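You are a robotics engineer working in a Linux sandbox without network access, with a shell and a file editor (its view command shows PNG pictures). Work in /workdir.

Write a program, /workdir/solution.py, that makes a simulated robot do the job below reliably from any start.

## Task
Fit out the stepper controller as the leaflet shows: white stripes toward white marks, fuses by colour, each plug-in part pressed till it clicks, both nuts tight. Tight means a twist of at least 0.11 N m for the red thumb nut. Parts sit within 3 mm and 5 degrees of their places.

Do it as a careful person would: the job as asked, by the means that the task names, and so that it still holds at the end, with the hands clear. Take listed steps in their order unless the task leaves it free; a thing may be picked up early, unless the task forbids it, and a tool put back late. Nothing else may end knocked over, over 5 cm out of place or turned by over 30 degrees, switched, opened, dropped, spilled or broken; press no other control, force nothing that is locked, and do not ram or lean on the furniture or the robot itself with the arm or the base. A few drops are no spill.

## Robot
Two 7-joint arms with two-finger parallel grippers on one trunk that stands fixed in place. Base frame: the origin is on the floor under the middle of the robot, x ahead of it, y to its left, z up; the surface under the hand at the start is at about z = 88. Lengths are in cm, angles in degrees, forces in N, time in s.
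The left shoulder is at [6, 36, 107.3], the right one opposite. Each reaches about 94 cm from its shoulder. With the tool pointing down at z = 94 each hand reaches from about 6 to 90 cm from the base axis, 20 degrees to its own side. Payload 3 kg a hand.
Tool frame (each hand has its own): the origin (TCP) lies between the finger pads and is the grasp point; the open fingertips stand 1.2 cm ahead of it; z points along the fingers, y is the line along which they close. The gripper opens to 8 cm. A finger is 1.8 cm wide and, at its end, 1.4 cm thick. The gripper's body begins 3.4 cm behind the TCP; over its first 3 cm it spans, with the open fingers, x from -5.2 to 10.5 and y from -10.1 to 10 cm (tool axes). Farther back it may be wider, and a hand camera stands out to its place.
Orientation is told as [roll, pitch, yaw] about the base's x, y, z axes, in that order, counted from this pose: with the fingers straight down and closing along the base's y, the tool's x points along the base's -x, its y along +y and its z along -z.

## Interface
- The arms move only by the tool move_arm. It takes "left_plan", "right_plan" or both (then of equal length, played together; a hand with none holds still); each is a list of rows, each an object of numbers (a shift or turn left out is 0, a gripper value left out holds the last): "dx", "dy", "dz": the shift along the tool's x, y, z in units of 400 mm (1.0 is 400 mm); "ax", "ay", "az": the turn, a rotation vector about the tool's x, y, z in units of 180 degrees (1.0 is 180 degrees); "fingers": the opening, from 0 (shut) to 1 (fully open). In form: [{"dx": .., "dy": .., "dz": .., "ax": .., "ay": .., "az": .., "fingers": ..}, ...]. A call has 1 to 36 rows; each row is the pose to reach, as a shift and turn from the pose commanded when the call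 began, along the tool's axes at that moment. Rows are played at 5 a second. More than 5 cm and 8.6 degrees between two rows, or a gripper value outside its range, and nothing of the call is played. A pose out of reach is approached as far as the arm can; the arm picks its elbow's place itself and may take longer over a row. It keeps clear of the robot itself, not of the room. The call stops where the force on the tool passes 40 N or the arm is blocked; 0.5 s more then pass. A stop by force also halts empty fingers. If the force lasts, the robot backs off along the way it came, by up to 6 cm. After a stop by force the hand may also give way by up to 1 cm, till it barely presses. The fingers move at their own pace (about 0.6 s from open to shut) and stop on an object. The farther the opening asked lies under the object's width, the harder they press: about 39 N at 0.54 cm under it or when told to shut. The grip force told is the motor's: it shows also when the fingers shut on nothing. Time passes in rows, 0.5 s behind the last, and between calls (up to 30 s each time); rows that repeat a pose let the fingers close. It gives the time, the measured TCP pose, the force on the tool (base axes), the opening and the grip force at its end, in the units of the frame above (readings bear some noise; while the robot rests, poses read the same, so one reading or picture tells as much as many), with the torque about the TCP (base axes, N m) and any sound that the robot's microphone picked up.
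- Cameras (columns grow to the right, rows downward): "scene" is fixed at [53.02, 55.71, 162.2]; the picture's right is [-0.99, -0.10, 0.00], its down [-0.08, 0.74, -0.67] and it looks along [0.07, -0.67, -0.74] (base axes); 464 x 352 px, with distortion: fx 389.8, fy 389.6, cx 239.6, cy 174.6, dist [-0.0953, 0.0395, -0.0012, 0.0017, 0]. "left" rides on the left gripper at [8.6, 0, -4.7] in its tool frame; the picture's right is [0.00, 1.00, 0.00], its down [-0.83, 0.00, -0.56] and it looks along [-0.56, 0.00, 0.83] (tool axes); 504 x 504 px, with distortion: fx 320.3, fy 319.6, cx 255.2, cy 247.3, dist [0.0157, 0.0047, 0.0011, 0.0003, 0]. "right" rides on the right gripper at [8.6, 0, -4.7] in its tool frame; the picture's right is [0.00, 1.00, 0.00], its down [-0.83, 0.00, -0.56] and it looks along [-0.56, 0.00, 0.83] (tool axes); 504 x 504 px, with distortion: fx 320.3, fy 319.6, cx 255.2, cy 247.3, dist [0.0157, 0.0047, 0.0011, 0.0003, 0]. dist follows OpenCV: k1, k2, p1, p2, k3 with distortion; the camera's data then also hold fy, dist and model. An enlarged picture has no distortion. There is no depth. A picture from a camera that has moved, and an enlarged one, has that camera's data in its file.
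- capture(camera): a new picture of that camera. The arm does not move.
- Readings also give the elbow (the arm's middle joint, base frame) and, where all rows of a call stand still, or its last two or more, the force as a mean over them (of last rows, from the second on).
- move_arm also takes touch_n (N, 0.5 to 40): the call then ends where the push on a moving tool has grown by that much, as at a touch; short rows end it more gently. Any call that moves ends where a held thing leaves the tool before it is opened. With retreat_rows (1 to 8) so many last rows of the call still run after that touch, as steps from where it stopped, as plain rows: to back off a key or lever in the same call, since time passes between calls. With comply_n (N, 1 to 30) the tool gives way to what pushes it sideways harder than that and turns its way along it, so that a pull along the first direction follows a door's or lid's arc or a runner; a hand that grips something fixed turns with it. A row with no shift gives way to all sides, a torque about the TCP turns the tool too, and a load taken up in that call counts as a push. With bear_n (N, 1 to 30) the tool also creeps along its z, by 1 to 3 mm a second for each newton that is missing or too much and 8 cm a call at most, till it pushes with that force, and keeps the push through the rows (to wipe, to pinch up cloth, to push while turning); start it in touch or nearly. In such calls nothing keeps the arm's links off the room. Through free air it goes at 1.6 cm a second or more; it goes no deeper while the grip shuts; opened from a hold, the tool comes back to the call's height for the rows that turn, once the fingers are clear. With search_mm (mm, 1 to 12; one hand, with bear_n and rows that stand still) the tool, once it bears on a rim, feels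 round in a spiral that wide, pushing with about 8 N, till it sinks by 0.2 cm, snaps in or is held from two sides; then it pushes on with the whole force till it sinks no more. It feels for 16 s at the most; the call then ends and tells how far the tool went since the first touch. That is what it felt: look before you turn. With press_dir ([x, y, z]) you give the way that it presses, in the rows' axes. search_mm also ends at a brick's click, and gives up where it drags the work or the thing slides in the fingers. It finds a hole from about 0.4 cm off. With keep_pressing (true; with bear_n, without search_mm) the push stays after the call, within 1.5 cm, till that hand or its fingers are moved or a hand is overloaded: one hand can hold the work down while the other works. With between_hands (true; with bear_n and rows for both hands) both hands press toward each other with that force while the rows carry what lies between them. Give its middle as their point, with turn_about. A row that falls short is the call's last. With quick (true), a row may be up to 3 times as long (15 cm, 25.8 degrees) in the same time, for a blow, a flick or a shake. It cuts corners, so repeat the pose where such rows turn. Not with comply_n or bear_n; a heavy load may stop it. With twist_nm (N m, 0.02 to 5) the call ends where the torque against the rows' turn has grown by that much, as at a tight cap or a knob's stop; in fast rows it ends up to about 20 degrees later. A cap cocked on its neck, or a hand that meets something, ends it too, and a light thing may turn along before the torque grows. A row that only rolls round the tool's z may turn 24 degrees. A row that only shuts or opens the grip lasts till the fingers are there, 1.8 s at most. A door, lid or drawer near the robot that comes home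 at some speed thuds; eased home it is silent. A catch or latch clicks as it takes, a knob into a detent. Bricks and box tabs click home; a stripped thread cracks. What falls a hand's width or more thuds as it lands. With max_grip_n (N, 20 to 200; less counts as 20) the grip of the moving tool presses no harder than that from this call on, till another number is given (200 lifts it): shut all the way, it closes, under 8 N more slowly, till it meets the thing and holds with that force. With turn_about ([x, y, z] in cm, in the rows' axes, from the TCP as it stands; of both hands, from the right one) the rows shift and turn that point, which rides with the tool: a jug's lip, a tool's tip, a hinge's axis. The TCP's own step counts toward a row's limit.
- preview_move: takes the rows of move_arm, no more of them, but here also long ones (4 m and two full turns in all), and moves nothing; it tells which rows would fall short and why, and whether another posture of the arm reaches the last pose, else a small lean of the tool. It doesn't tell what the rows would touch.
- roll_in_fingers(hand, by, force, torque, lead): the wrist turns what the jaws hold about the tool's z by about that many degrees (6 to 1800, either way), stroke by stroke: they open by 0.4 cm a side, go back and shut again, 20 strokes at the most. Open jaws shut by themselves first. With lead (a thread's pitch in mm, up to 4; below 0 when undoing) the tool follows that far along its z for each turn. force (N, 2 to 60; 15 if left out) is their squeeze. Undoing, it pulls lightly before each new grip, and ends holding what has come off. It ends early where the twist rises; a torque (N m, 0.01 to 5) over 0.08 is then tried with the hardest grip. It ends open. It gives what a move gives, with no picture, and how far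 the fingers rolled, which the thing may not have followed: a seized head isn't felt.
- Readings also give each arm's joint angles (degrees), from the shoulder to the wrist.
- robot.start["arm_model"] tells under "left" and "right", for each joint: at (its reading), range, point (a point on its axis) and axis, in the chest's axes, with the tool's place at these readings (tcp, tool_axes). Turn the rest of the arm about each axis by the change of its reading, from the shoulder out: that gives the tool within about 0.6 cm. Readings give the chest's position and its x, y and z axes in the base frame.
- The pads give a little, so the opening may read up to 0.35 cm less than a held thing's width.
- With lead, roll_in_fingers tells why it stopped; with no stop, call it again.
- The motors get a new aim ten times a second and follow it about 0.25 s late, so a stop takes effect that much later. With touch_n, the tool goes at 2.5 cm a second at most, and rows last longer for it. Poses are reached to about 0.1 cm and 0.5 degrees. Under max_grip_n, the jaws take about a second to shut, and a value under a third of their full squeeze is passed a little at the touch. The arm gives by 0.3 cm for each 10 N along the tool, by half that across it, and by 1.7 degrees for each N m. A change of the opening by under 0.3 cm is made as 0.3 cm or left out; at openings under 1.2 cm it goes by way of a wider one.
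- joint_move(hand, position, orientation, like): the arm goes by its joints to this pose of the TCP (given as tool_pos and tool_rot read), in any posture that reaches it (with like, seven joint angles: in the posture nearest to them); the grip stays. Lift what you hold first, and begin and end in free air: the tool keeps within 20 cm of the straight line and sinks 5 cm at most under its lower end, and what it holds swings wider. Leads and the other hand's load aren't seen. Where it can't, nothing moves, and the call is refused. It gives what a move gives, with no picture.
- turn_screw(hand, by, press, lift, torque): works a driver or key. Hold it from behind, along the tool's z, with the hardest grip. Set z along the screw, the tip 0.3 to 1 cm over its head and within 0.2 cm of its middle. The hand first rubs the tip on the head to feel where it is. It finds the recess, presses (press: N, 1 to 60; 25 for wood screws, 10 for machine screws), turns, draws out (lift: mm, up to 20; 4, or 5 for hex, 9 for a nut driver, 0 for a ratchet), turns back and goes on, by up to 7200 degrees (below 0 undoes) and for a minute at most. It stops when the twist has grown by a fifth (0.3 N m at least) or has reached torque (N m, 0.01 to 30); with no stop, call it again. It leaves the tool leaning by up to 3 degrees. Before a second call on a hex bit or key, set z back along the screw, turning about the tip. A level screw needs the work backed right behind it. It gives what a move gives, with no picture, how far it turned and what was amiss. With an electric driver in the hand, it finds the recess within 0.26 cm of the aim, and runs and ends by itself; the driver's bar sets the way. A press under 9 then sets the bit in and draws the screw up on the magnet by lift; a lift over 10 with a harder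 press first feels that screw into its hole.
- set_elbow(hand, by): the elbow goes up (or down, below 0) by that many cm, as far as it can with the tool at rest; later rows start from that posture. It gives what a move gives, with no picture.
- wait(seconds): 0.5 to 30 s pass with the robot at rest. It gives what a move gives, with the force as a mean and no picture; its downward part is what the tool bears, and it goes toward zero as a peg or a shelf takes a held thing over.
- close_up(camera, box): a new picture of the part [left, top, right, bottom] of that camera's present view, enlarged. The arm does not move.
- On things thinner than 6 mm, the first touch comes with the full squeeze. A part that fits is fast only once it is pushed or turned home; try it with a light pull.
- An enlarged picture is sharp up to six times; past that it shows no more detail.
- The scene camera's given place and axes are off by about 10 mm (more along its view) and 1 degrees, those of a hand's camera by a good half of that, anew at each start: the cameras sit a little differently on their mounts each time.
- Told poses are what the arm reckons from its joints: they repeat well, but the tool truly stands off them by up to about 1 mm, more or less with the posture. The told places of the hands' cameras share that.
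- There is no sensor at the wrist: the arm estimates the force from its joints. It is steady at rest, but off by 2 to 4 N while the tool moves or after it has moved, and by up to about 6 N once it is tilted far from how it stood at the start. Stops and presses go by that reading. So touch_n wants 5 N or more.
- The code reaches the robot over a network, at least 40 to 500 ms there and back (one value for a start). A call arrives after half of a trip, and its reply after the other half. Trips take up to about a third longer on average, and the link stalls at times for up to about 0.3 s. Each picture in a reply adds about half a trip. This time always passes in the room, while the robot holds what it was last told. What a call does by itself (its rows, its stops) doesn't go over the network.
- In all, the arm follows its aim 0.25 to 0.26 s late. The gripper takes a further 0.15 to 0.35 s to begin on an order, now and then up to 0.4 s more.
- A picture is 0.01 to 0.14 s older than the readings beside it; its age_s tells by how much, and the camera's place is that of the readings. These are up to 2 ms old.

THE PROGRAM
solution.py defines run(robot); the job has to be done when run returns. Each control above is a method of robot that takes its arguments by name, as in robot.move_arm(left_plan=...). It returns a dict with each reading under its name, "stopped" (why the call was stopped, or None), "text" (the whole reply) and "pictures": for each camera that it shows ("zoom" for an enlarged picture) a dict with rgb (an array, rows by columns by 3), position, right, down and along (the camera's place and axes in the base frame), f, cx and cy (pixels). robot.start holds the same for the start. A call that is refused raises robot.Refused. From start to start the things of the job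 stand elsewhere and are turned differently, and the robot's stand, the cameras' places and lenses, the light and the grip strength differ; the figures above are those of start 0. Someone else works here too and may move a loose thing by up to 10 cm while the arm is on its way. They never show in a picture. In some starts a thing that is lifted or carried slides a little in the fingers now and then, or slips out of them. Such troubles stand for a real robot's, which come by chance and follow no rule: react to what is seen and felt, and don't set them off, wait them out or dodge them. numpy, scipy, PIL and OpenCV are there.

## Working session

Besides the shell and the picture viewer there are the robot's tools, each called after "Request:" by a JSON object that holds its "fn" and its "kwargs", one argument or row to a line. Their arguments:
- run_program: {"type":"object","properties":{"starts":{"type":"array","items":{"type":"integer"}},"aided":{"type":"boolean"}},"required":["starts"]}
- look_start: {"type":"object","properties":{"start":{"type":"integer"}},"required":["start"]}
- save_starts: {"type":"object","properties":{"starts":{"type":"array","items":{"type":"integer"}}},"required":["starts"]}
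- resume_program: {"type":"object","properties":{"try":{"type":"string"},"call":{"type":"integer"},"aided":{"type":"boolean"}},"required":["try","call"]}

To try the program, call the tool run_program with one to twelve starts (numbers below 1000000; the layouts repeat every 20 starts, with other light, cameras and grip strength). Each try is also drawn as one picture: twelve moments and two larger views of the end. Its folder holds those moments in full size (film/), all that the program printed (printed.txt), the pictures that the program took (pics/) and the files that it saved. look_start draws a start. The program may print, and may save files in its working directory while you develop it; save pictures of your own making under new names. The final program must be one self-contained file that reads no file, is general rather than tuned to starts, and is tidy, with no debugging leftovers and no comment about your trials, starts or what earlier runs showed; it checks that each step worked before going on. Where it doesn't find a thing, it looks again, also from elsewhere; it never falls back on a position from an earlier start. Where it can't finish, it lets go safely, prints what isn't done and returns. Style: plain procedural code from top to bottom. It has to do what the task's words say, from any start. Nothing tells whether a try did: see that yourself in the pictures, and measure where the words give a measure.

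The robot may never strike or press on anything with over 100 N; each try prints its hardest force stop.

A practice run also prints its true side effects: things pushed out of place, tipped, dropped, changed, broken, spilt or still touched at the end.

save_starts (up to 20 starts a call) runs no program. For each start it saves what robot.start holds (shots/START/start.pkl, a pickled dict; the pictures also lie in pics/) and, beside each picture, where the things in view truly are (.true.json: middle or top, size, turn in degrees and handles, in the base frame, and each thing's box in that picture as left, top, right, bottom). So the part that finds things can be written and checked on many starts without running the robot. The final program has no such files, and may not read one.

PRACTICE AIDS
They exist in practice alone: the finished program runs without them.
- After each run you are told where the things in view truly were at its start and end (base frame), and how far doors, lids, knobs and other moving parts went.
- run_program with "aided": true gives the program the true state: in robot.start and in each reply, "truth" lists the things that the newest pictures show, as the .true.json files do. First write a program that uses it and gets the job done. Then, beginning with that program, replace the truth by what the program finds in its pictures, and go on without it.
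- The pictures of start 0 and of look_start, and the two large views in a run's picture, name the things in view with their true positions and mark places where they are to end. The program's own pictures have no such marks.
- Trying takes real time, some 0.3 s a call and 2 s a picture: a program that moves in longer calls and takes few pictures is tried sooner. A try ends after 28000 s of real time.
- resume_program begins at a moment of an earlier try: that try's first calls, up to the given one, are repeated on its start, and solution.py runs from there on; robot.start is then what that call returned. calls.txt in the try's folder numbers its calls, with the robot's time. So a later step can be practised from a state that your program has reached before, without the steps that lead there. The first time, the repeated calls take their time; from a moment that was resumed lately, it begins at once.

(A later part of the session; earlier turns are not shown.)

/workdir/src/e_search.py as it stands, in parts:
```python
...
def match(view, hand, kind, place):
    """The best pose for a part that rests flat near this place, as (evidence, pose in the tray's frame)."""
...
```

Request:
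{"fn": "run_program", "kwargs": {
  "starts": [68,69,70,71,72,73,74,75,76,77]
}}

```text
start 68: the program ran to its end; ended at 1746 s after 505 calls; force stops 0; side effects: controller nut0 is still touched; picture: runs/025_start68/film.png
truly, at the start (base frame, cm): controller base middle [62.3, 1.3, 94.6], turned -86.0 degrees; white pillar middle [65.7, 24.1, 91.9], turned -86.0 degrees; white pillar middle [68.6, -21.0, 91.9], turned -86.0 degrees; fan bridge middle [73.3, 2.0, 91.9], turned -86.0 degrees; purple motor driver middle [56.6, 14.3, 91.4], turned -86.0 degrees; green terminal block middle [61.2, 14.6, 91.4], turned -86.0 degrees; purple motor driver middle [56.3, 18.9, 91.4], turned 4.0 degrees; green terminal block middle [60.9, 19.2, 91.4], turned -86.0 degrees; purple motor driver middle [56.0, 23.5, 91.4], turned -86.0 degrees; green terminal block middle [60.6, 23.8, 91.4], turned 4.0 degrees; purple motor driver middle [55.7, 28.1, 91.4], turned -176.0 degrees; green terminal block middle [60.3, 28.4, 91.4], turned -86.0 degrees; red fuse middle [58.6, -17.0, 91.4], turned -86.0 degrees; blue fuse middle [58.9, -21.6, 91.4], turned -86.0 degrees; yellow fuse middle [58.4, -12.4, 91.4], turned -86.0 degrees; orange relay middle [62.9, -12.1, 91.5], turned -86.0 degrees
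truly, at the end (base frame, cm): controller base middle [62.4, 1.3, 94.6], turned -86.0 degrees; white pillar middle [62.1, 9.3, 95.7], turned -57.0 degrees; fan bridge middle [62.6, 1.3, 97.9], turned -86.0 degrees; purple motor driver middle [62.9, -3.8, 95.3], turned -86.0 degrees; green terminal block middle [67.0, -3.5, 95.3], turned -86.0 degrees; purple motor driver middle [62.7, -0.4, 95.3], turned -86.0 degrees; green terminal block middle [66.8, -0.1, 95.3], turned -86.0 degrees; purple motor driver middle [62.5, 3.0, 95.3], turned -86.0 degrees; green terminal block middle [66.6, 3.3, 95.3], turned -86.0 degrees; purple motor driver middle [62.3, 6.4, 95.3], turned -86.0 degrees; green terminal block middle [66.3, 6.7, 95.3], turned -86.0 degrees; red fuse middle [57.9, 8.4, 95.3], turned -86.0 degrees; blue fuse middle [58.1, 5.4, 95.3], turned -86.0 degrees; yellow fuse middle [58.3, 2.4, 95.3], turned -87.0 degrees; orange relay middle [58.5, -0.8, 95.4], turned -86.0 degrees; orange relay middle [58.7, -4.0, 95.4], turned -86.0 degrees

start 69: the program ran to its end; ended at 1770 s after 473 calls; force stops 0; side effects: none; picture: runs/025_start69/film.png
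truly, at the start (base frame, cm): controller base middle [67.9, 9.3, 94.6], turned -90.0 degrees; white pillar middle [72.9, 31.9, 91.9], turned -90.0 degrees; white pillar middle [72.6, -13.3, 91.9], turned -90.0 degrees; fan bridge middle [78.9, 9.2, 91.9], turned -90.0 degrees; purple motor driver middle [63.2, 22.7, 91.4], turned -90.0 degrees; green terminal block middle [67.8, 22.7, 91.4], turned -90.0 degrees; purple motor driver middle [63.2, 27.3, 91.4], turned 0.0 degrees; green terminal block middle [67.8, 27.3, 91.4], turned -90.0 degrees; purple motor driver middle [63.3, 31.9, 91.4], turned -90.0 degrees; green terminal block middle [67.9, 31.9, 91.4], turned 0.0 degrees; purple motor driver middle [63.3, 36.5, 91.4], turned 180.0 degrees; green terminal block middle [67.9, 36.5, 91.4], turned -90.0 degrees; red fuse middle [63.0, -8.7, 91.4], turned -90.0 degrees; blue fuse middle [63.0, -13.3, 91.4], turned -90.0 degrees; yellow fuse middle [63.0, -4.1, 91.4], turned -90.0 degrees; orange relay middle [67.6, -4.1, 91.5], turned -90.0 degrees
truly, at the end (base frame, cm): controller base middle [67.9, 9.4, 94.6], turned -91.0 degrees; white pillar middle [68.2, 17.4, 95.7], turned -56.0 degrees; white pillar middle [68.0, 1.4, 95.7], turned -90.0 degrees; fan bridge middle [78.9, 9.2, 91.9], turned -90.0 degrees; purple motor driver middle [68.0, 4.3, 95.3], turned -91.0 degrees; green terminal block middle [72.1, 4.3, 95.3], turned -90.0 degrees; purple motor driver middle [68.1, 7.7, 95.3], turned -91.0 degrees; green terminal block middle [72.2, 7.7, 95.3], turned -91.0 degrees; purple motor driver middle [68.1, 11.1, 95.3], turned -91.0 degrees; green terminal block middle [72.2, 11.1, 95.3], turned -90.0 degrees; purple motor driver middle [68.2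, 14.5, 95.3], turned -90.0 degrees; green terminal block middle [72.3, 14.5, 95.3], turned -90.0 degrees; red fuse middle [64.0, 16.8, 95.3], turned -89.0 degrees; blue fuse middle [64.0, 13.8, 95.3], turned -91.0 degrees; yellow fuse middle [63.9, 10.9, 95.3], turned -91.0 degrees; orange relay middle [63.9, 7.7, 95.4], turned -91.0 degrees

start 70: the program ran to its end; ended at 1651 s after 498 calls; force stops 16, the hardest at 44 N; side effects: controller fuse2 is still touched; picture: runs/025_start70/film.png
truly, at the start (base frame, cm): controller base middle [68.6, 1.3, 94.6], turned -86.0 degrees; white pillar middle [72.0, 24.2, 91.9], turned -86.0 degrees; white pillar middle [74.8, -20.9, 91.9], turned -86.0 degrees; fan bridge middle [79.5, 2.0, 91.9], turned -86.0 degrees; purple motor driver middle [62.9, 14.4, 91.4], turned -86.0 degrees; green terminal block middle [67.5, 14.7, 91.4], turned -86.0 degrees; purple motor driver middle [62.6, 19.0, 91.4], turned 4.0 degrees; green terminal block middle [67.2, 19.3, 91.4], turned -86.0 degrees; purple motor driver middle [62.4, 23.6, 91.4], turned -86.0 degrees; green terminal block middle [66.9, 23.9, 91.4], turned 4.0 degrees; purple motor driver middle [62.1, 28.2, 91.4], turned -176.0 degrees; green terminal block middle [66.7, 28.5, 91.4], turned -86.0 degrees; red fuse middle [64.9, -16.9, 91.4], turned -86.0 degrees; blue fuse middle [65.2, -21.5, 91.4], turned -86.0 degrees; yellow fuse middle [64.6, -12.3, 91.4], turned -86.0 degrees; orange relay middle [69.2, -12.0, 91.5], turned -86.0 degrees
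truly, at the end (base frame, cm): controller base middle [68.5, 1.3, 94.6], turned -86.0 degrees; white pillar middle [72.0, 24.2, 91.9], turned -86.0 degrees; white pillar middle [74.8, -20.9, 91.9], turned -86.0 degrees; fan bridge middle [79.5, 2.0, 91.9], turned -86.0 degrees; purple motor driver middle [69.1, -3.8, 95.3], turned -86.0 degrees; green terminal block middle [73.2, -3.5, 95.3], turned -86.0 degrees; purple motor driver middle [68.9, -0.4, 95.3], turned -86.0 degrees; green terminal block middle [72.9, -0.1, 95.3], turned -86.0 degrees; purple motor driver middle [68.6, 3.0, 95.3], turned -86.0 degrees; green terminal block middle [72.7, 3.3, 95.3], turned -86.0 degrees; purple motor driver middle [68.4, 6.4, 95.3], turned -86.0 degrees; green terminal block middle [72.5, 6.7, 95.3], turned -86.0 degrees; red fuse middle [65.1, -14.3, 91.4], turned -162.0 degrees; blue fuse middle [64.2, 5.4, 95.3], turned -86.0 degrees; yellow fuse middle [65.0, 16.1, 92.9], turned 94.0 degrees; orange relay middle [69.2, -12.1, 91.5], turned -86.0 degrees

start 71: the program ran to its end; ended at 1622 s after 349 calls; force stops 0; side effects: controller fuse0 on the floor; picture: runs/025_start71/film.png
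truly, at the start (base frame, cm): controller base middle [57.0, 3.8, 94.6], turned -92.0 degrees; white pillar middle [62.6, 26.2, 91.9], turned -92.0 degrees; white pillar middle [61.0, -19.0, 91.9], turned -92.0 degrees; fan bridge middle [68.0, 3.4, 91.9], turned -92.0 degrees; purple motor driver middle [52.6, 17.3, 91.4], turned -92.0 degrees; green terminal block middle [57.2, 17.2, 91.4], turned -92.0 degrees; purple motor driver middle [52.8, 21.9, 91.4], turned -2.0 degrees; green terminal block middle [57.4, 21.8, 91.4], turned -92.0 degrees; purple motor driver middle [53.0, 26.5, 91.4], turned -92.0 degrees; green terminal block middle [57.6, 26.4, 91.4], turned -2.0 degrees; purple motor driver middle [53.1, 31.1, 91.4], turned 178.0 degrees; green terminal block middle [57.7, 31.0, 91.4], turned -92.0 degrees; red fuse middle [51.5, -14.0, 91.4], turned -92.0 degrees; blue fuse middle [51.4, -18.6, 91.4], turned -92.0 degrees; yellow fuse middle [51.7, -9.4, 91.4], turned -92.0 degrees; orange relay middle [56.3, -9.6, 91.5], turned -92.0 degrees
truly, at the end (base frame, cm): controller base middle [56.8, 3.8, 94.6], turned -92.0 degrees; white pillar middle [62.6, 26.2, 91.9], turned -92.0 degrees; white pillar middle [61.0, -19.0, 91.9], turned -92.0 degrees; fan bridge middle [68.0, 3.4, 91.9], turned -92.0 degrees; purple motor driver middle [55.6, 17.7, 91.4], turned -91.0 degrees; green terminal block middle [61.0, -1.4, 95.3], turned -91.0 degrees; purple motor driver middle [57.0, 2.1, 95.3], turned -91.0 degrees; green terminal block middle [61.1, 2.0, 95.3], turned -92.0 degrees; purple motor driver middle [57.1, 5.5, 95.3], turned -92.0 degrees; green terminal block middle [61.2, 5.4, 95.3], turned -92.0 degrees; purple motor driver middle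 [57.2, 8.9, 95.3], turned -92.0 degrees; green terminal block middle [61.3, 8.8, 95.3], turned -92.0 degrees; red fuse middle [34.6, -48.8, 0.3], turned -179.0 degrees; blue fuse middle [51.4, -18.6, 91.4], turned -92.0 degrees; yellow fuse middle [51.7, -9.4, 91.4], turned -92.0 degrees; orange relay middle [56.3, -9.6, 91.5], turned -92.0 degrees

start 72: the program ran to its end; ended at 1329 s after 377 calls; force stops 0; side effects: none; picture: runs/025_start72/film.png
truly, at the start (base frame, cm): controller base middle [62.8, -8.6, 94.6], turned -90.0 degrees; white pillar middle [67.5, 14.0, 91.9], turned -90.0 degrees; white pillar middle [67.7, -31.2, 91.9], turned -90.0 degrees; fan bridge middle [73.8, -8.6, 91.9], turned -90.0 degrees; purple motor driver middle [57.9, 4.7, 91.4], turned -90.0 degrees; green terminal block middle [62.5, 4.8, 91.4], turned -90.0 degrees; purple motor driver middle [57.9, 9.3, 91.4], turned 0.0 degrees; green terminal block middle [62.5, 9.4, 91.4], turned -90.0 degrees; purple motor driver middle [57.9, 13.9, 91.4], turned -90.0 degrees; green terminal block middle [62.5, 14.0, 91.4], turned 0.0 degrees; purple motor driver middle [57.8, 18.5, 91.4], turned -180.0 degrees; green terminal block middle [62.4, 18.6, 91.4], turned -90.0 degrees; red fuse middle [58.0, -26.7, 91.4], turned -90.0 degrees; blue fuse middle [58.1, -31.3, 91.4], turned -90.0 degrees; yellow fuse middle [58.0, -22.1, 91.4], turned -90.0 degrees; orange relay middle [62.6, -22.0, 91.5], turned -90.0 degrees
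truly, at the end (base frame, cm): controller base middle [62.6, -8.4, 94.6], turned -90.0 degrees; white pillar middle [62.8, -0.4, 95.7], turned -90.0 degrees; white pillar middle [62.8, -16.4, 95.7], turned -90.0 degrees; fan bridge middle [66.9, -8.5, 96.9], turned -90.0 degrees; purple motor driver middle [62.8, -13.5, 95.3], turned -90.0 degrees; green terminal block middle [66.9, -13.5, 95.3], turned -90.0 degrees; purple motor driver middle [62.8, -10.1, 95.3], turned -90.0 degrees; green terminal block middle [66.9, -10.1, 95.3], turned -90.0 degrees; purple motor driver middle [62.8, -6.7, 95.3], turned -90.0 degrees; green terminal block middle [66.9, -6.7, 95.3], turned -90.0 degrees; purple motor driver middle [62.8, -3.3, 95.3], turned -90.0 degrees; green terminal block middle [66.9, -3.3, 95.3], turned -90.0 degrees; red fuse middle [58.6, -1.0, 95.3], turned -90.0 degrees; blue fuse middle [58.6, -4.0, 95.3], turned -90.0 degrees; yellow fuse middle [58.6, -7.0, 95.3], turned -90.0 degrees; orange relay middle [62.7, -19.4, 91.2], turned 166.0 degrees

start 73: the program ran to its end; ended at 1905 s after 558 calls; force stops 16, the hardest at 43 N; side effects: none; picture: runs/025_start73/film.png
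truly, at the start (base frame, cm): controller base middle [58.6, 12.5, 94.6], turned -91.0 degrees; white pillar middle [63.8, 35.0, 91.9], turned -91.0 degrees; white pillar middle [63.0, -10.1, 91.9], turned -91.0 degrees; fan bridge middle [69.6, 12.3, 91.9], turned -91.0 degrees; purple motor driver middle [54.0, 26.0, 91.4], turned -91.0 degrees; green terminal block middle [58.6, 25.9, 91.4], turned -91.0 degrees; purple motor driver middle [54.1, 30.6, 91.4], turned -1.0 degrees; green terminal block middle [58.7, 30.5, 91.4], turned -91.0 degrees; purple motor driver middle [54.2, 35.2, 91.4], turned -91.0 degrees; green terminal block middle [58.8, 35.1, 91.4], turned -1.0 degrees; purple motor driver middle [54.3, 39.8, 91.4], turned 179.0 degrees; green terminal block middle [58.9, 39.7, 91.4], turned -91.0 degrees; red fuse middle [53.5, -5.4, 91.4], turned -91.0 degrees; blue fuse middle [53.4, -10.0, 91.4], turned -91.0 degrees; yellow fuse middle [53.5, -0.8, 91.4], turned -91.0 degrees; orange relay middle [58.1, -0.9, 91.5], turned -91.0 degrees
truly, at the end (base frame, cm): controller base middle [58.5, 12.5, 94.6], turned -91.0 degrees; white pillar middle [64.1, 35.2, 91.9], turned -96.0 degrees; white pillar middle [63.1, -10.2, 91.9], turned -91.0 degrees; fan bridge middle [69.6, 12.3, 91.9], turned -91.0 degrees; purple motor driver middle [58.7, 7.4, 95.3], turned -91.0 degrees; green terminal block middle [62.8, 7.3, 95.3], turned -91.0 degrees; purple motor driver middle [58.7, 10.8, 95.3], turned -91.0 degrees; green terminal block middle [62.8, 10.7, 95.3], turned -91.0 degrees; purple motor driver middle [58.8, 14.2, 95.3], turned -91.0 degrees; green terminal block middle [62.9, 14.1, 95.3], turned -91.0 degrees; purple motor driver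 middle [58.8, 17.6, 95.3], turned -91.0 degrees; green terminal block middle [62.9, 17.5, 95.3], turned -91.0 degrees; red fuse middle [54.6, 19.9, 95.3], turned -91.0 degrees; yellow fuse middle [63.4, -5.8, 90.7], turned 178.0 degrees; orange relay middle [58.2, -0.9, 91.5], turned -91.0 degrees; orange relay middle [58.2, -5.6, 91.5], turned -88.0 degrees

start 74: the program ran to its end; ended at 1564 s after 268 calls; force stops 1, the hardest at 41 N; side effects: none; picture: runs/025_start74/film.png
truly, at the start (base frame, cm): controller base middle [59.4, 8.7, 94.6], turned -89.0 degrees; white pillar middle [63.7, 31.4, 91.9], turned -89.0 degrees; white pillar middle [64.8, -13.8, 91.9], turned -89.0 degrees; fan bridge middle [70.4, 9.0, 91.9], turned -89.0 degrees; purple motor driver middle [54.3, 22.0, 91.4], turned -89.0 degrees; green terminal block middle [58.9, 22.1, 91.4], turned -89.0 degrees; purple motor driver middle [54.2, 26.6, 91.4], turned 1.0 degrees; green terminal block middle [58.8, 26.7, 91.4], turned -89.0 degrees; purple motor driver middle [54.1, 31.2, 91.4], turned -89.0 degrees; green terminal block middle [58.7, 31.3, 91.4], turned 1.0 degrees; purple motor driver middle [54.0, 35.8, 91.4], turned -179.0 degrees; green terminal block middle [58.6, 35.9, 91.4], turned -89.0 degrees; red fuse middle [55.1, -9.4, 91.4], turned -89.0 degrees; blue fuse middle [55.2, -14.0, 91.4], turned -89.0 degrees; yellow fuse middle [54.9, -4.8, 91.4], turned -89.0 degrees; orange relay middle [59.5, -4.7, 91.5], turned -89.0 degrees
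truly, at the end (base frame, cm): controller base middle [59.3, 8.7, 94.6], turned -88.0 degrees; white pillar middle [63.7, 31.4, 91.9], turned -89.0 degrees; white pillar middle [64.8, -13.8, 91.9], turned -89.0 degrees; fan bridge middle [70.4, 9.0, 91.9], turned -89.0 degrees; purple motor driver middle [59.7, 3.6, 95.3], turned -89.0 degrees; green terminal block middle [63.8, 3.7, 95.3], turned -88.0 degrees; purple motor driver middle [54.1, 10.0, 95.2], turned -179.0 degrees; green terminal block middle [63.7, 7.1, 95.3], turned -89.0 degrees; purple motor driver middle [54.1, 31.2, 91.4], turned -89.0 degrees; green terminal block middle [63.6, 10.5, 95.3], turned -88.0 degrees; purple motor driver middle [54.0, 35.8, 91.4], turned -179.0 degrees; green terminal block middle [63.5, 13.9, 95.3], turned -88.0 degrees; orange relay middle [59.6, -4.7, 91.5], turned -89.0 degrees; processor module middle [62.9, 16.8, 95.1], turned -89.0 degrees; red thumb nut middle [59.8, -13.9, 91.0], turned -89.0 degrees; red thumb nut middle [59.9, -18.5, 91.0], turned -89.0 degrees

start 75: the program ran to its end; ended at 1868 s after 571 calls; force stops 17, the hardest at 42 N; side effects: none; picture: runs/025_start75/film.png
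truly, at the start (base frame, cm): controller base middle [65.8, 5.7, 94.6], turned -90.0 degrees; white pillar middle [70.6, 28.3, 91.9], turned -90.0 degrees; white pillar middle [70.8, -16.9, 91.9], turned -90.0 degrees; fan bridge middle [76.8, 5.8, 91.9], turned -90.0 degrees; purple motor driver middle [61.0, 19.1, 91.4], turned -90.0 degrees; green terminal block middle [65.6, 19.1, 91.4], turned -90.0 degrees; purple motor driver middle [61.0, 23.7, 91.4], turned 0.0 degrees; green terminal block middle [65.6, 23.7, 91.4], turned -90.0 degrees; purple motor driver middle [60.9, 28.3, 91.4], turned -90.0 degrees; green terminal block middle [65.5, 28.3, 91.4], turned 0.0 degrees; purple motor driver middle [60.9, 32.9, 91.4], turned -180.0 degrees; green terminal block middle [65.5, 32.9, 91.4], turned -90.0 degrees; red fuse middle [61.1, -12.3, 91.4], turned -90.0 degrees; blue fuse middle [61.2, -16.9, 91.4], turned -90.0 degrees; yellow fuse middle [61.1, -7.7, 91.4], turned -90.0 degrees; orange relay middle [65.7, -7.7, 91.5], turned -90.0 degrees
truly, at the end (base frame, cm): controller base middle [65.9, 5.9, 94.6], turned -90.0 degrees; white pillar middle [70.6, 28.3, 91.9], turned -90.0 degrees; white pillar middle [66.2, -2.9, 99.6], turned -92.0 degrees; fan bridge middle [76.9, 5.8, 91.9], turned -90.0 degrees; purple motor driver middle [66.1, 0.8, 95.3], turned -90.0 degrees; green terminal block middle [70.2, 0.8, 95.3], turned -90.0 degrees; purple motor driver middle [66.1, 4.2, 95.3], turned -90.0 degrees; green terminal block middle [70.2, 4.2, 95.3], turned -91.0 degrees; purple motor driver middle [66.1, 7.6, 95.3], turned -90.0 degrees; green terminal block middle [70.2, 7.6, 95.3], turned -90.0 degrees; purple motor driver middle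 [66.1, 11.0, 95.3], turned -91.0 degrees; green terminal block middle [70.2, 11.0, 95.3], turned -90.0 degrees; red fuse middle [62.0, -20.4, 91.4], turned 81.0 degrees; blue fuse middle [63.4, -6.1, 90.7], turned -169.0 degrees; yellow fuse middle [61.9, 7.3, 95.3], turned -90.0 degrees; orange relay middle [61.9, 4.1, 95.4], turned -90.0 degrees

start 76: the program ran to its end; ended at 1701 s after 449 calls; force stops 1, the hardest at 41 N; side effects: none; picture: runs/025_start76/film.png
truly, at the start (base frame, cm): controller base middle [57.4, -6.6, 94.6], turned -90.0 degrees; white pillar middle [62.4, 16.0, 91.9], turned -90.0 degrees; white pillar middle [62.1, -29.2, 91.9], turned -90.0 degrees; fan bridge middle [68.4, -6.6, 91.9], turned -90.0 degrees; purple motor driver middle [52.7, 6.9, 91.4], turned -90.0 degrees; green terminal block middle [57.3, 6.8, 91.4], turned -90.0 degrees; purple motor driver middle [52.7, 11.5, 91.4], turned 0.0 degrees; green terminal block middle [57.3, 11.4, 91.4], turned -90.0 degrees; purple motor driver middle [52.7, 16.1, 91.4], turned -90.0 degrees; green terminal block middle [57.3, 16.0, 91.4], turned 0.0 degrees; purple motor driver middle [52.8, 20.7, 91.4], turned 180.0 degrees; green terminal block middle [57.4, 20.6, 91.4], turned -90.0 degrees; red fuse middle [52.4, -24.5, 91.4], turned -90.0 degrees; blue fuse middle [52.4, -29.1, 91.4], turned -90.0 degrees; yellow fuse middle [52.5, -19.9, 91.4], turned -90.0 degrees; orange relay middle [57.1, -20.0, 91.5], turned -90.0 degrees
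truly, at the end (base frame, cm): controller base middle [57.2, -6.3, 94.6], turned -89.0 degrees; white pillar middle [62.4, 16.0, 91.9], turned -90.0 degrees; white pillar middle [62.1, -29.2, 91.9], turned -90.0 degrees; fan bridge middle [68.4, -6.6, 91.9], turned -90.0 degrees; purple motor driver middle [57.4, -11.4, 95.3], turned -89.0 degrees; green terminal block middle [61.5, -11.4, 95.3], turned -88.0 degrees; purple motor driver middle [57.4, -8.0, 95.3], turned -89.0 degrees; green terminal block middle [61.5, -8.0, 95.3], turned -89.0 degrees; purple motor driver middle [57.3, -4.6, 95.3], turned -89.0 degrees; green terminal block middle [61.4, -4.6, 95.3], turned -89.0 degrees; purple motor driver middle [57.3, -1.2, 95.3], turned -89.0 degrees; green terminal block middle [61.4, -1.2, 95.3], turned -89.0 degrees; red fuse middle [53.1, 1.0, 95.3], turned -88.0 degrees; blue fuse middle [53.1, -2.0, 95.3], turned -89.0 degrees; yellow fuse middle [53.2, -22.0, 91.4], turned -16.0 degrees; orange relay middle [57.1, -20.0, 91.5], turned -90.0 degrees

start 77: the program ran to its end; ended at 1710 s after 452 calls; force stops 0; side effects: none; picture: runs/025_start77/film.png
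truly, at the start (base frame, cm): controller base middle [64.1, 1.6, 94.6], turned -88.0 degrees; white pillar middle [68.1, 24.4, 91.9], turned -88.0 degrees; white pillar middle [69.8, -20.8, 91.9], turned -88.0 degrees; fan bridge middle [75.1, 2.1, 91.9], turned -88.0 degrees; purple motor driver middle [58.8, 14.8, 91.4], turned -88.0 degrees; green terminal block middle [63.4, 15.0, 91.4], turned -88.0 degrees; purple motor driver middle [58.6, 19.4, 91.4], turned 2.0 degrees; green terminal block middle [63.2, 19.6, 91.4], turned -88.0 degrees; purple motor driver middle [58.4, 24.0, 91.4], turned -88.0 degrees; green terminal block middle [63.0, 24.2, 91.4], turned 2.0 degrees; purple motor driver middle [58.2, 28.6, 91.4], turned -178.0 degrees; green terminal block middle [62.8, 28.8, 91.4], turned -88.0 degrees; red fuse middle [60.0, -16.5, 91.4], turned -88.0 degrees; blue fuse middle [60.2, -21.1, 91.4], turned -88.0 degrees; yellow fuse middle [59.8, -11.9, 91.4], turned -88.0 degrees; orange relay middle [64.4, -11.8, 91.5], turned -88.0 degrees
truly, at the end (base frame, cm): controller base middle [63.3, 2.1, 94.6], turned -90.0 degrees; white pillar middle [63.4, 10.0, 95.7], turned -90.0 degrees; white pillar middle [63.5, -5.9, 95.7], turned -90.0 degrees; fan bridge middle [75.1, 2.1, 91.9], turned -88.0 degrees; purple motor driver middle [63.5, -3.0, 95.3], turned -90.0 degrees; green terminal block middle [67.6, -3.0, 95.3], turned -90.0 degrees; purple motor driver middle [63.5, 0.4, 95.3], turned -90.0 degrees; green terminal block middle [67.6, 0.4, 95.3], turned -90.0 degrees; purple motor driver middle [63.5, 3.8, 95.3], turned -90.0 degrees; green terminal block middle [67.6, 3.8, 95.3], turned -90.0 degrees; purple motor driver middle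 [63.5, 7.2, 95.3], turned -91.0 degrees; green terminal block middle [67.6, 7.2, 95.3], turned -90.0 degrees; red fuse middle [59.3, 9.5, 95.3], turned -90.0 degrees; blue fuse middle [59.3, 6.5, 95.3], turned -90.0 degrees; yellow fuse middle [59.3, 3.5, 95.3], turned -92.0 degrees; orange relay middle [59.2, 0.3, 95.5], turned -91.0 degrees
```

```bash
cd /workdir; python3 - <<'E'
import re
p='/workdir/tmp/blk.py'; s=open(p).read()
s=s.replace("l=re.sub(r'held ([\\d.]+) \\([^)]*\\) ([\\d.]+) \\([^)]*\\)',r'held \\1 \\2',l)","l=re.sub(r'board ([\\d.]+) \\([^)]*\\) j3.*',r'b\\1',l); l=re.sub(r' at \\[.*\\] c \\[[^]]*\\]','',l); l=l.replace('terminal block','term').replace('Trying again: the','T:')")
s=s.replace("""if re.match(r"(\\.\\.)?(\\[v\\d+\\] )?m \\D+ 0\\.[12]",l.strip()): continue""","""if re.match(r"(\\.\\.)?(\\[v\\d+\\] )?m \\D+ 0\\.[12]",l.strip()) or 'to where it was sent' in l: continue""")
open(p,'w').write(s)
E
python3 tmp/blk.py 1300 025_start70 025_start73 025_start75 | cut -c1-240
```

```text
#### 025_start70
== knob [ 8.1 -3.9] call 100 t=1259
  plan right g 2 w1.80 from (27.1,-4.7,-3.7|0,0,0) L0 to (8.1,-3.9,0.7|0,0,0) L0
  [v034] m knob 0.78 (27.2,-4.7,-3.7|-0,0,0)
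  DROP knob 0.71 [12.52 -4.09  2.5 ] []
  [v035] m knob 0.54 (11.3,0.7,-2.8|59,76,-57)t91
  ..[v038] INSPECT knob 0.41 (11.3,0.6,-2.9|64,68,-50)t90 t=1360
  Not done: no hand can bring the knob to its place
== red fuse [-7.4 -3.9] call 187 t=1888
  plan right g 2 w0.50 from (18.0,-4.7,-3.6|0,0,0) L0 to (-7.4,-4.0,0.1|0,0,0) L0
  [v049] m red fuse 0.87 (18.0,-4.6,-3.6|0,0,-0)
  DROP red fuse 0.18 [16.18 -4.43  1.75] []
  [v050] m red fuse 0.63 (16.1,-4.6,-2.8|-115,18,118)t89
  ..[v053] INSPECT red fuse 0.61 (16.1,-4.7,-2.7|-15,-88,-15)t90 t=2018
  Not done: no hand can bring the red fuse to its place
== yellow fuse [-1.4 -3.9] call 218 t=2501
  plan right g 2 w0.50 from (13.4,-4.7,-3.6|-0,0,0) L0 to (-1.4,-3.9,0.1|0,0,0) L0
  [v056] m yellow fuse 0.79 (13.3,-4.7,-3.6|0,-0,-0)
  DROP yellow fuse 0.90 [-1.42 -3.95  5.1 ] []
  ..[v060] INSPECT yellow fuse 0.00 (-1.1,-3.4,-0.9|15,-12,-3)t20 t=2704
  [v061] m yellow fuse 0.43 (-0.0,-4.0,0.0|-0,0,4)
  [v062] m yellow fuse 0.40 (-0.0,-3.9,0.0|-0,0,4)
  ..[v067] INSPECT yellow fuse 0.63 (-0.2,-3.9,2.0|1,141,-0)t142 t=2896
  plan left g 0 w0.54 from (-0.2,-3.9,2.0|1,141,-0)t142 L0 to (-15.7,-2.4,-1.7|1,141,-0)t142 L0
  [v068] held 0.42 (0.0,-0.0,0.0|-0,-0,0)      c255 move l bear_n=5 [-14.94  -2.49  -1.58] h=-3.76 F [-0.5, 2.4, 5.6] Tz 0.4 w 0.42 |
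  ..[v071] INSPECT yellow fuse 0.72 (-14.3,-2.4,-4.3|1,1,-0) t=3167
  plan left g 2 w0.50 from (-14.3,-2.4,-4.3|1,1,-0) L2 to (-1.4,-3.9,0.1|0,0,0) L0
  [v072] held 0.27 (0.0,-0.0,0.0|-0,-1,0) SLID b0.70... <c275  [-1.52 -3.86 2.22] stopped in row 6 (left hand): the force on the tool passed its limit a>
  [v073] held 0.25 (0.0,-0.0,0.0|-0,0,0)  b0.68... <c284  [-1.47 -3.79 2.24] stopped in row 7 (left hand): the force on the tool passed its limit a>
  [v074] held 0.30 (0.0,0.0,0.0|0,0,0)  b0.69... <c293  [-1.51 -3.84 2.19] stopped in row 10 (left hand): the force on the tool passed its limi ...
#### 025_start73
== term [-5.1  4.4] call 87 t=1160
  plan left g 2 w1.15 from (-27.2,-0.1,-3.7|0,0,-0) L0 to (-5.1,4.4,0.1|0,0,0) L0
  [v032] m term 0.75 (-27.2,-0.1,-3.7|0,0,0)
  DROP term 0.27 [-23.21   1.11   1.85] []
  [v033] m term 0.64 (-23.1,2.3,-3.1|-91,1,-4)t92
  ..[v036] INSPECT term 0.84 (-23.1,2.4,-3.2|3,125,126)t90 t=1309
  plan left g 0 w2.33 from (-23.1,2.4,-3.2|3,125,126)t90 L0 to (-22.0,0.4,-3.1|0,127,127)t90 L1
  [v037] held 0.28 (-0.1,0.0,-0.0|-0,-4,0) SLID     c112 move l bear_n=5 [-21.94   1.37  -2.13] h=-4.41 F [-1.5, 1.3, 5.1] Tz 0.16 w 2.24 |
  ..[v040] INSPECT term 0.83 (-21.9,0.3,-3.1|1,-125,-127)t89 t=1571
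  plan left g 1 w2.03 from (-21.9,0.3,-3.1|1,-125,-127)t89 L0 to (-1.4,-2.2,0.0|-0,-0,-180) L89
  [v041] held 0.21 (-0.0,0.0,-0.0|-0,0,0)      c129 move l bear_n=5 [-1.43 -3.02  1.92] h=-0.36 F [0.3, 1.1, 4.1] Tz 0.01 w 2.0 |
  ..[v044] INSPECT term 0.76 (-1.4,-2.3,0.0|-0,-0,-0) t=1808
  plan left g 2 w1.15 from (-1.4,-2.3,0.0|-0,-0,-0) L1 to (-5.1,4.4,0.1|0,0,0) L0
  [v045] m term 0.77 (-1.3,-2.2,0.0|-0,-0,-0)
  [v046] held 0.50 (-0.1,0.0,-0.1|-0,0,0) SLID b0.54..!
  SHORT left [ 0.06 -0.16  1.55  0.4   0.1   0.  ] [1.8, 14.1, 17.1, 114.2, -5.1, 52.1, -69.5]
== driver [-5.1  0.3] call 225 t=2330
  plan left g 2 w1.40 from (-27.2,-4.7,-3.7|0,0,-90) L0 to (-5.0,0.1,0.1|0,0,0) L0
  [v057] m driver 0.36 (-27.1,-4.7,-3.7|-0,-0,-89)
  DROP driver 0.33 [-20.98  -4.39   1.95] []
  [v058] m driver 0.48 (-21.3,-4.5,-3.7|0,0,-54)
  ..[v061] INSPECT driver 0.68 (-21.3,-4.4,-3.8|0,0,-54) t=2665
  plan left g 2 w1.40 from (-21.3,-4.4,-3.8|0,0,-54) L1 to (-5.0,0.1,0.1|0,0,0) L0
  [v062] m driver 0.49 (-21.3,-4.4,-3.7|0,0,-54)
  [v063] held 0.55 (-0.0,0.0,0.0|-0,0,-0)  b0.45.!
== blue fuse [-4.4 -3.9] call 269 t=2856
  plan left g 2 w0.50 from (22.5,-4.6,-3.6|0,0,0) L0 to (-4.3,-4.0,0.1|0,0,0) L0
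  [v066] m blue fuse 0.86 (22.5,-4.6,-3.6|-0,-0,-0)
  DROP blue fuse 0.31 [16.6  -4.49  1.75] []
  [v067] m blue fuse 0.62 (20.4,-4.9,-3.6|0,0,-3)
  ..[v070] INSPECT blue fuse 0.74 (20.6,-4.6,-4.2|3,-2,-3) t=3030
  plan left g 2 w0.50 from (20.6,-4.6,-4.2|3,-2,-3) L4 to (-4.3,-4.0,0.1|0,0,0) L0
  [v071] held 0.26 (-0.0,-0.0,-0.0|-0,-0,-0)  b0.48... <c300  [-4.33 -3.89 2.28] stopped in row 6 (left hand): the force on the tool passed its limit a>
  [v072] held 0.30 (0.0,0.0,0.0|0,-0,0)  b0.45... <c309  [-4.37 -3.93 2.17] stopped in row 7 (left hand): the force on the tool passed its limit a>
  [v073] held 0.44 (-0.1,-0.0,0.1|0,-0,0) SLID b0.46... <c318  [-4.22 -3.92 2.15] stopped in row 6 (left hand): the force on the tool passed its limit a>
  [v074] held 0.41 (0.0,0.0,0.0|0,0,0)  b0.45... <c327  [-4.19 -3.84 2.17] stopped in row 6 (left hand): the force on the tool passed its limit a>
  T: blue fuse did not go home
  [v075] held 0.40 (0.0,-0.0,-0.0|0,0,0)      c332 move l touch_n=7 [20.62 -4.77 -1.8 ] h=-3.88 F [-2.1, 2.7, 2.2] Tz 0.14 w 0.42 | stopped in row 3 (left hand): the force on the tool changed by as much as was asked. <c334 bear_n=10 search_
== yellow fuse [-1.4 -3.9] call 508 t=4495
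  plan right g 2 w0.50 from (13.4,-4.6,-3.6|0,0,-0) L0 to (-1.3,-3.9,0.1|0,0,0) L0
  [v103] m yellow fuse 0.91 (13.4,-4.6,-3.6|0,0,-0)
  DROP yellow fuse 0.41 [ 8.09 -4.4   5.12] []
  ..[v109] m yellow fuse 0.61 (19.2,-3.4,-3.4|-2,-125,-127)t89
  ..[v112] INSPECT yellow fuse 0.75 (19.3,-3.4,-3.4|0,126,126)t90 t=4777
  plan left g 1 w1.81 from (19.3,-3.4,-3.4|0,126,126)t90 L15 to (17.3,5.5,-3.5|69,69,69)t90 L15
  [v113] held 0.67 (-0.1,0.0,-0.1|0,1,-0) SLID     c543 move l bear_n=5 [18.66  5.47 -2.04] h=-4.08 F [-1.1, 1.1, 5.0] Tz 0.23 w 1.78 |
  ..[v116] INSPECT yellow fuse 0.81 (17.3,5.4,-3.4|68,70,69)t91 t=4994
  plan right g 1 w1.81 from (17.3,5.4,-3.4|68,70,69)t91 L9 to (18.0,-4.6,-3.6|0,0,179) L82 <c557  [20.02 5.39 0.43] stopped in row 2 (right hand): the held thing left the tool>
  SLIP
  Not done: TIME CAP
#### 025_start75
== red fuse [-7.4 -3.9] call 187 t=1706
  plan right g 2 w0.50 from (18.0,-4.6,-3.6|0,0,-0) L0 to (-7.4,-3.9,0.1|0,0,-0) L0
  [v046] m red fuse 0.91 (18.0,-4.6,-3.6|0,-0,-0)
  DROP red fuse 0.39 [10.97 -3.9   5.12] []
  ..[v050] m red fuse 0.72 (26.0,-3.8,-3.6|0,-0,173)
  ..[v053] INSPECT red fuse 0.82 (26.2,-3.7,-4.2|1,0,-7) t=1926
  plan right g 2 w0.50 from (26.2,-3.7,-4.2|1,0,-7) L1 to (-7.4,-3.9,0.1|0,0,-0) L0
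  [v054] held 0.44 (-0.0,0.0,-0.0|0,1,-0) SLID b0.75... <c220  [-7.59 -3.9 2.25] stopped in row 10 (right hand): the force on the tool passed its limit>
  [v055] held 0.44 (-0.0,0.0,0.0|0,1,0) SLID b0.77... <c229  [-7.69 -3.9 2.21] stopped in row 9 (right hand): the force on the tool passed its limit >
  [v056] held 0.40 (0.0,-0.0,0.0|0,0,0)  b0.73... <c238  [-7.54 -3.94 2.18] stopped in row 8 (right hand): the force on the tool passed its limit >
  [v057] held 0.36 (0.0,-0.0,0.0|0,0,0)  b0.75... <c247  [-7.56 -3.88 2.15] stopped in row 8 (right hand): the force on the tool passed its limit >
  T: red fuse did not go home
  [v058] held 0.26 (0.0,-0.0,0.0|0,0,0)      c253 move r bear_n=5 [26.23 -3.74 -2.36] h=-4.49 F [1.6, -0.6, 4.8] Tz 0.06 w 0.43 |
  ..[v061] INSPECT red fuse 0.80 (26.2,-3.7,-4.2|1,-1,-7) t=2246
  plan right g 2 w0.50 from (26.2,-3.7,-4.2|1,-1,-7) L2 ...
== blue fuse [-4.4 -3.9] call 420 t=3264
  plan right g 2 w0.50 from (22.5,-4.6,-3.6|0,0,0) L0 to (-4.5,-3.9,0.1|0,0,-0) L0
  [v086] m blue fuse 0.86 (22.6,-4.6,-3.6|0,-0,-0)
  DROP blue fuse 0.37 [13.57 -4.39  2.76] []
  [v087] m blue fuse 0.64 (12.6,-2.1,-3.4|76,-60,-62)t91
  m blue fuse 0.30 (8.8,-5.8,0.0|0,0,-2)
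  ..[v090] INSPECT blue fuse 0.79 (12.6,-2.1,-3.4|75,-61,-62)t91 t=3510
  Not done: no hand can bring the blue fuse to its place
== pillar [8.  0.3] call 481 t=3814
  plan right g 2 w1.40 from (22.5,5.0,-3.7|0,0,-0) L0 to (7.8,0.3,0.0|0,0,-0) L0
  [v097] m pillar 0.77 (22.6,5.0,-3.7|0,0,-0)
  DROP pillar 0.92 [7.81 0.3  8.2 ] []
  [v098] m pillar 0.39 (7.7,2.4,0.7|-31,79,35)t84
  ..[v101] INSPECT pillar 0.17 (9.6,2.7,3.6|-142,-89,34)t156 t=3977
  [v102] m pillar 0.30 (9.4,2.2,0.6|-27,88,20)t92
  [v103] m pillar 0.32 (3.7,8.2,-3.0|-126,-1,127)t90
  ..[v105] m pillar 0.35 (-0.9,8.2,-3.0|121,1,-129)t87
  ..[v108] INSPECT pillar 0.16 (-2.3,7.0,-0.8|-23,140,29)t138 t=4145
  ..[v111] INSPECT pillar 0.09 (1.1,10.6,-1.7|46,30,-60)t53 t=4221
  ..[v114] INSPECT pillar 0.30 (10.4,1.5,-0.1|-79,75,67)t100 t=4300
  [v115] m pillar 0.43 (15.0,-5.7,-3.0|130,-3,-121)t94
  m pillar 0.46 (19.5,-5.7,-3.0|123,-6,-124)t89
  m pillar 0.31 (12.1,13.7,-5.4|-128,2,125)t91
  [v117] m pillar 0.42 (27.6,-3.4,-3.0|70,71,-67)t92
  m pillar 0.35 (21.4,-5.5,-3.0|0,88,-0)t89
  m pillar 0.53 (17.0,-5.7,-3.0|-0,87,-1)t88
  ..[v121] INSPECT pillar 0.00 (19.3,-5.7,-3.4|-141,9,109)t105 t=4483
  ..[v124] INSPECT pillar 0.21 (12.6,-4.9,-1.6|-45,138,3)t146 t=4548
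  [v125] m pillar 0.33 (-11.0,-6.4,-3.0|-69,64,68)t88
  [v127] m pillar 0.43 (-27.6,-3.5,-3.0|70,71,-69)t92
  ..[v131] INSPECT pillar 0.23 (-26.7,-5.9,-1.5|-168,-20,42)t151 t=4711
  ..[v1 ...
```

```bash
cd /workdir && ls && wc -l src/* && cat build.sh && ls runs 2>/dev/null | tail -30; ls -d *025* */*025* 2>/dev/null
```

```text
__pycache__
build.sh
pics
runs
shots
solution.py
src
start0
tmp
  242 src/a_model.py
  286 src/b_vision.py
  172 src/c_motion.py
   75 src/d_board.py
  203 src/e_search.py
  167 src/f_planning.py
  257 src/g_handling.py
   39 src/z_job.py
 1441 total
#!/bin/bash
# ./build.sh [dev [extra.py]]
cd /workdir; cat src/[a-z]_*.py > solution.py
if [ "$1" = dev ]; then cat tmp/hooks.py >> solution.py; [ -n "$2" ] && cat $2 >> solution.py; fi
python3 -m py_compile solution.py
018_start40
018_start42
018_start43
018_start44
018_start51
019_start44
020_start44
021_start33
021_start44
021_start51
022_start60
022_start61
022_start62
022_start63
022_start64
022_start65
022_start66
022_start67
023_start61
024_start61
025_start68
025_start69
025_start70
025_start71
025_start72
025_start73
025_start74
025_start75
025_start76
025_start77
runs/025_start68
runs/025_start69
runs/025_start70
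runs/025_start71
runs/025_start72
runs/025_start73
runs/025_start74
runs/025_start75
runs/025_start76
runs/025_start77
```

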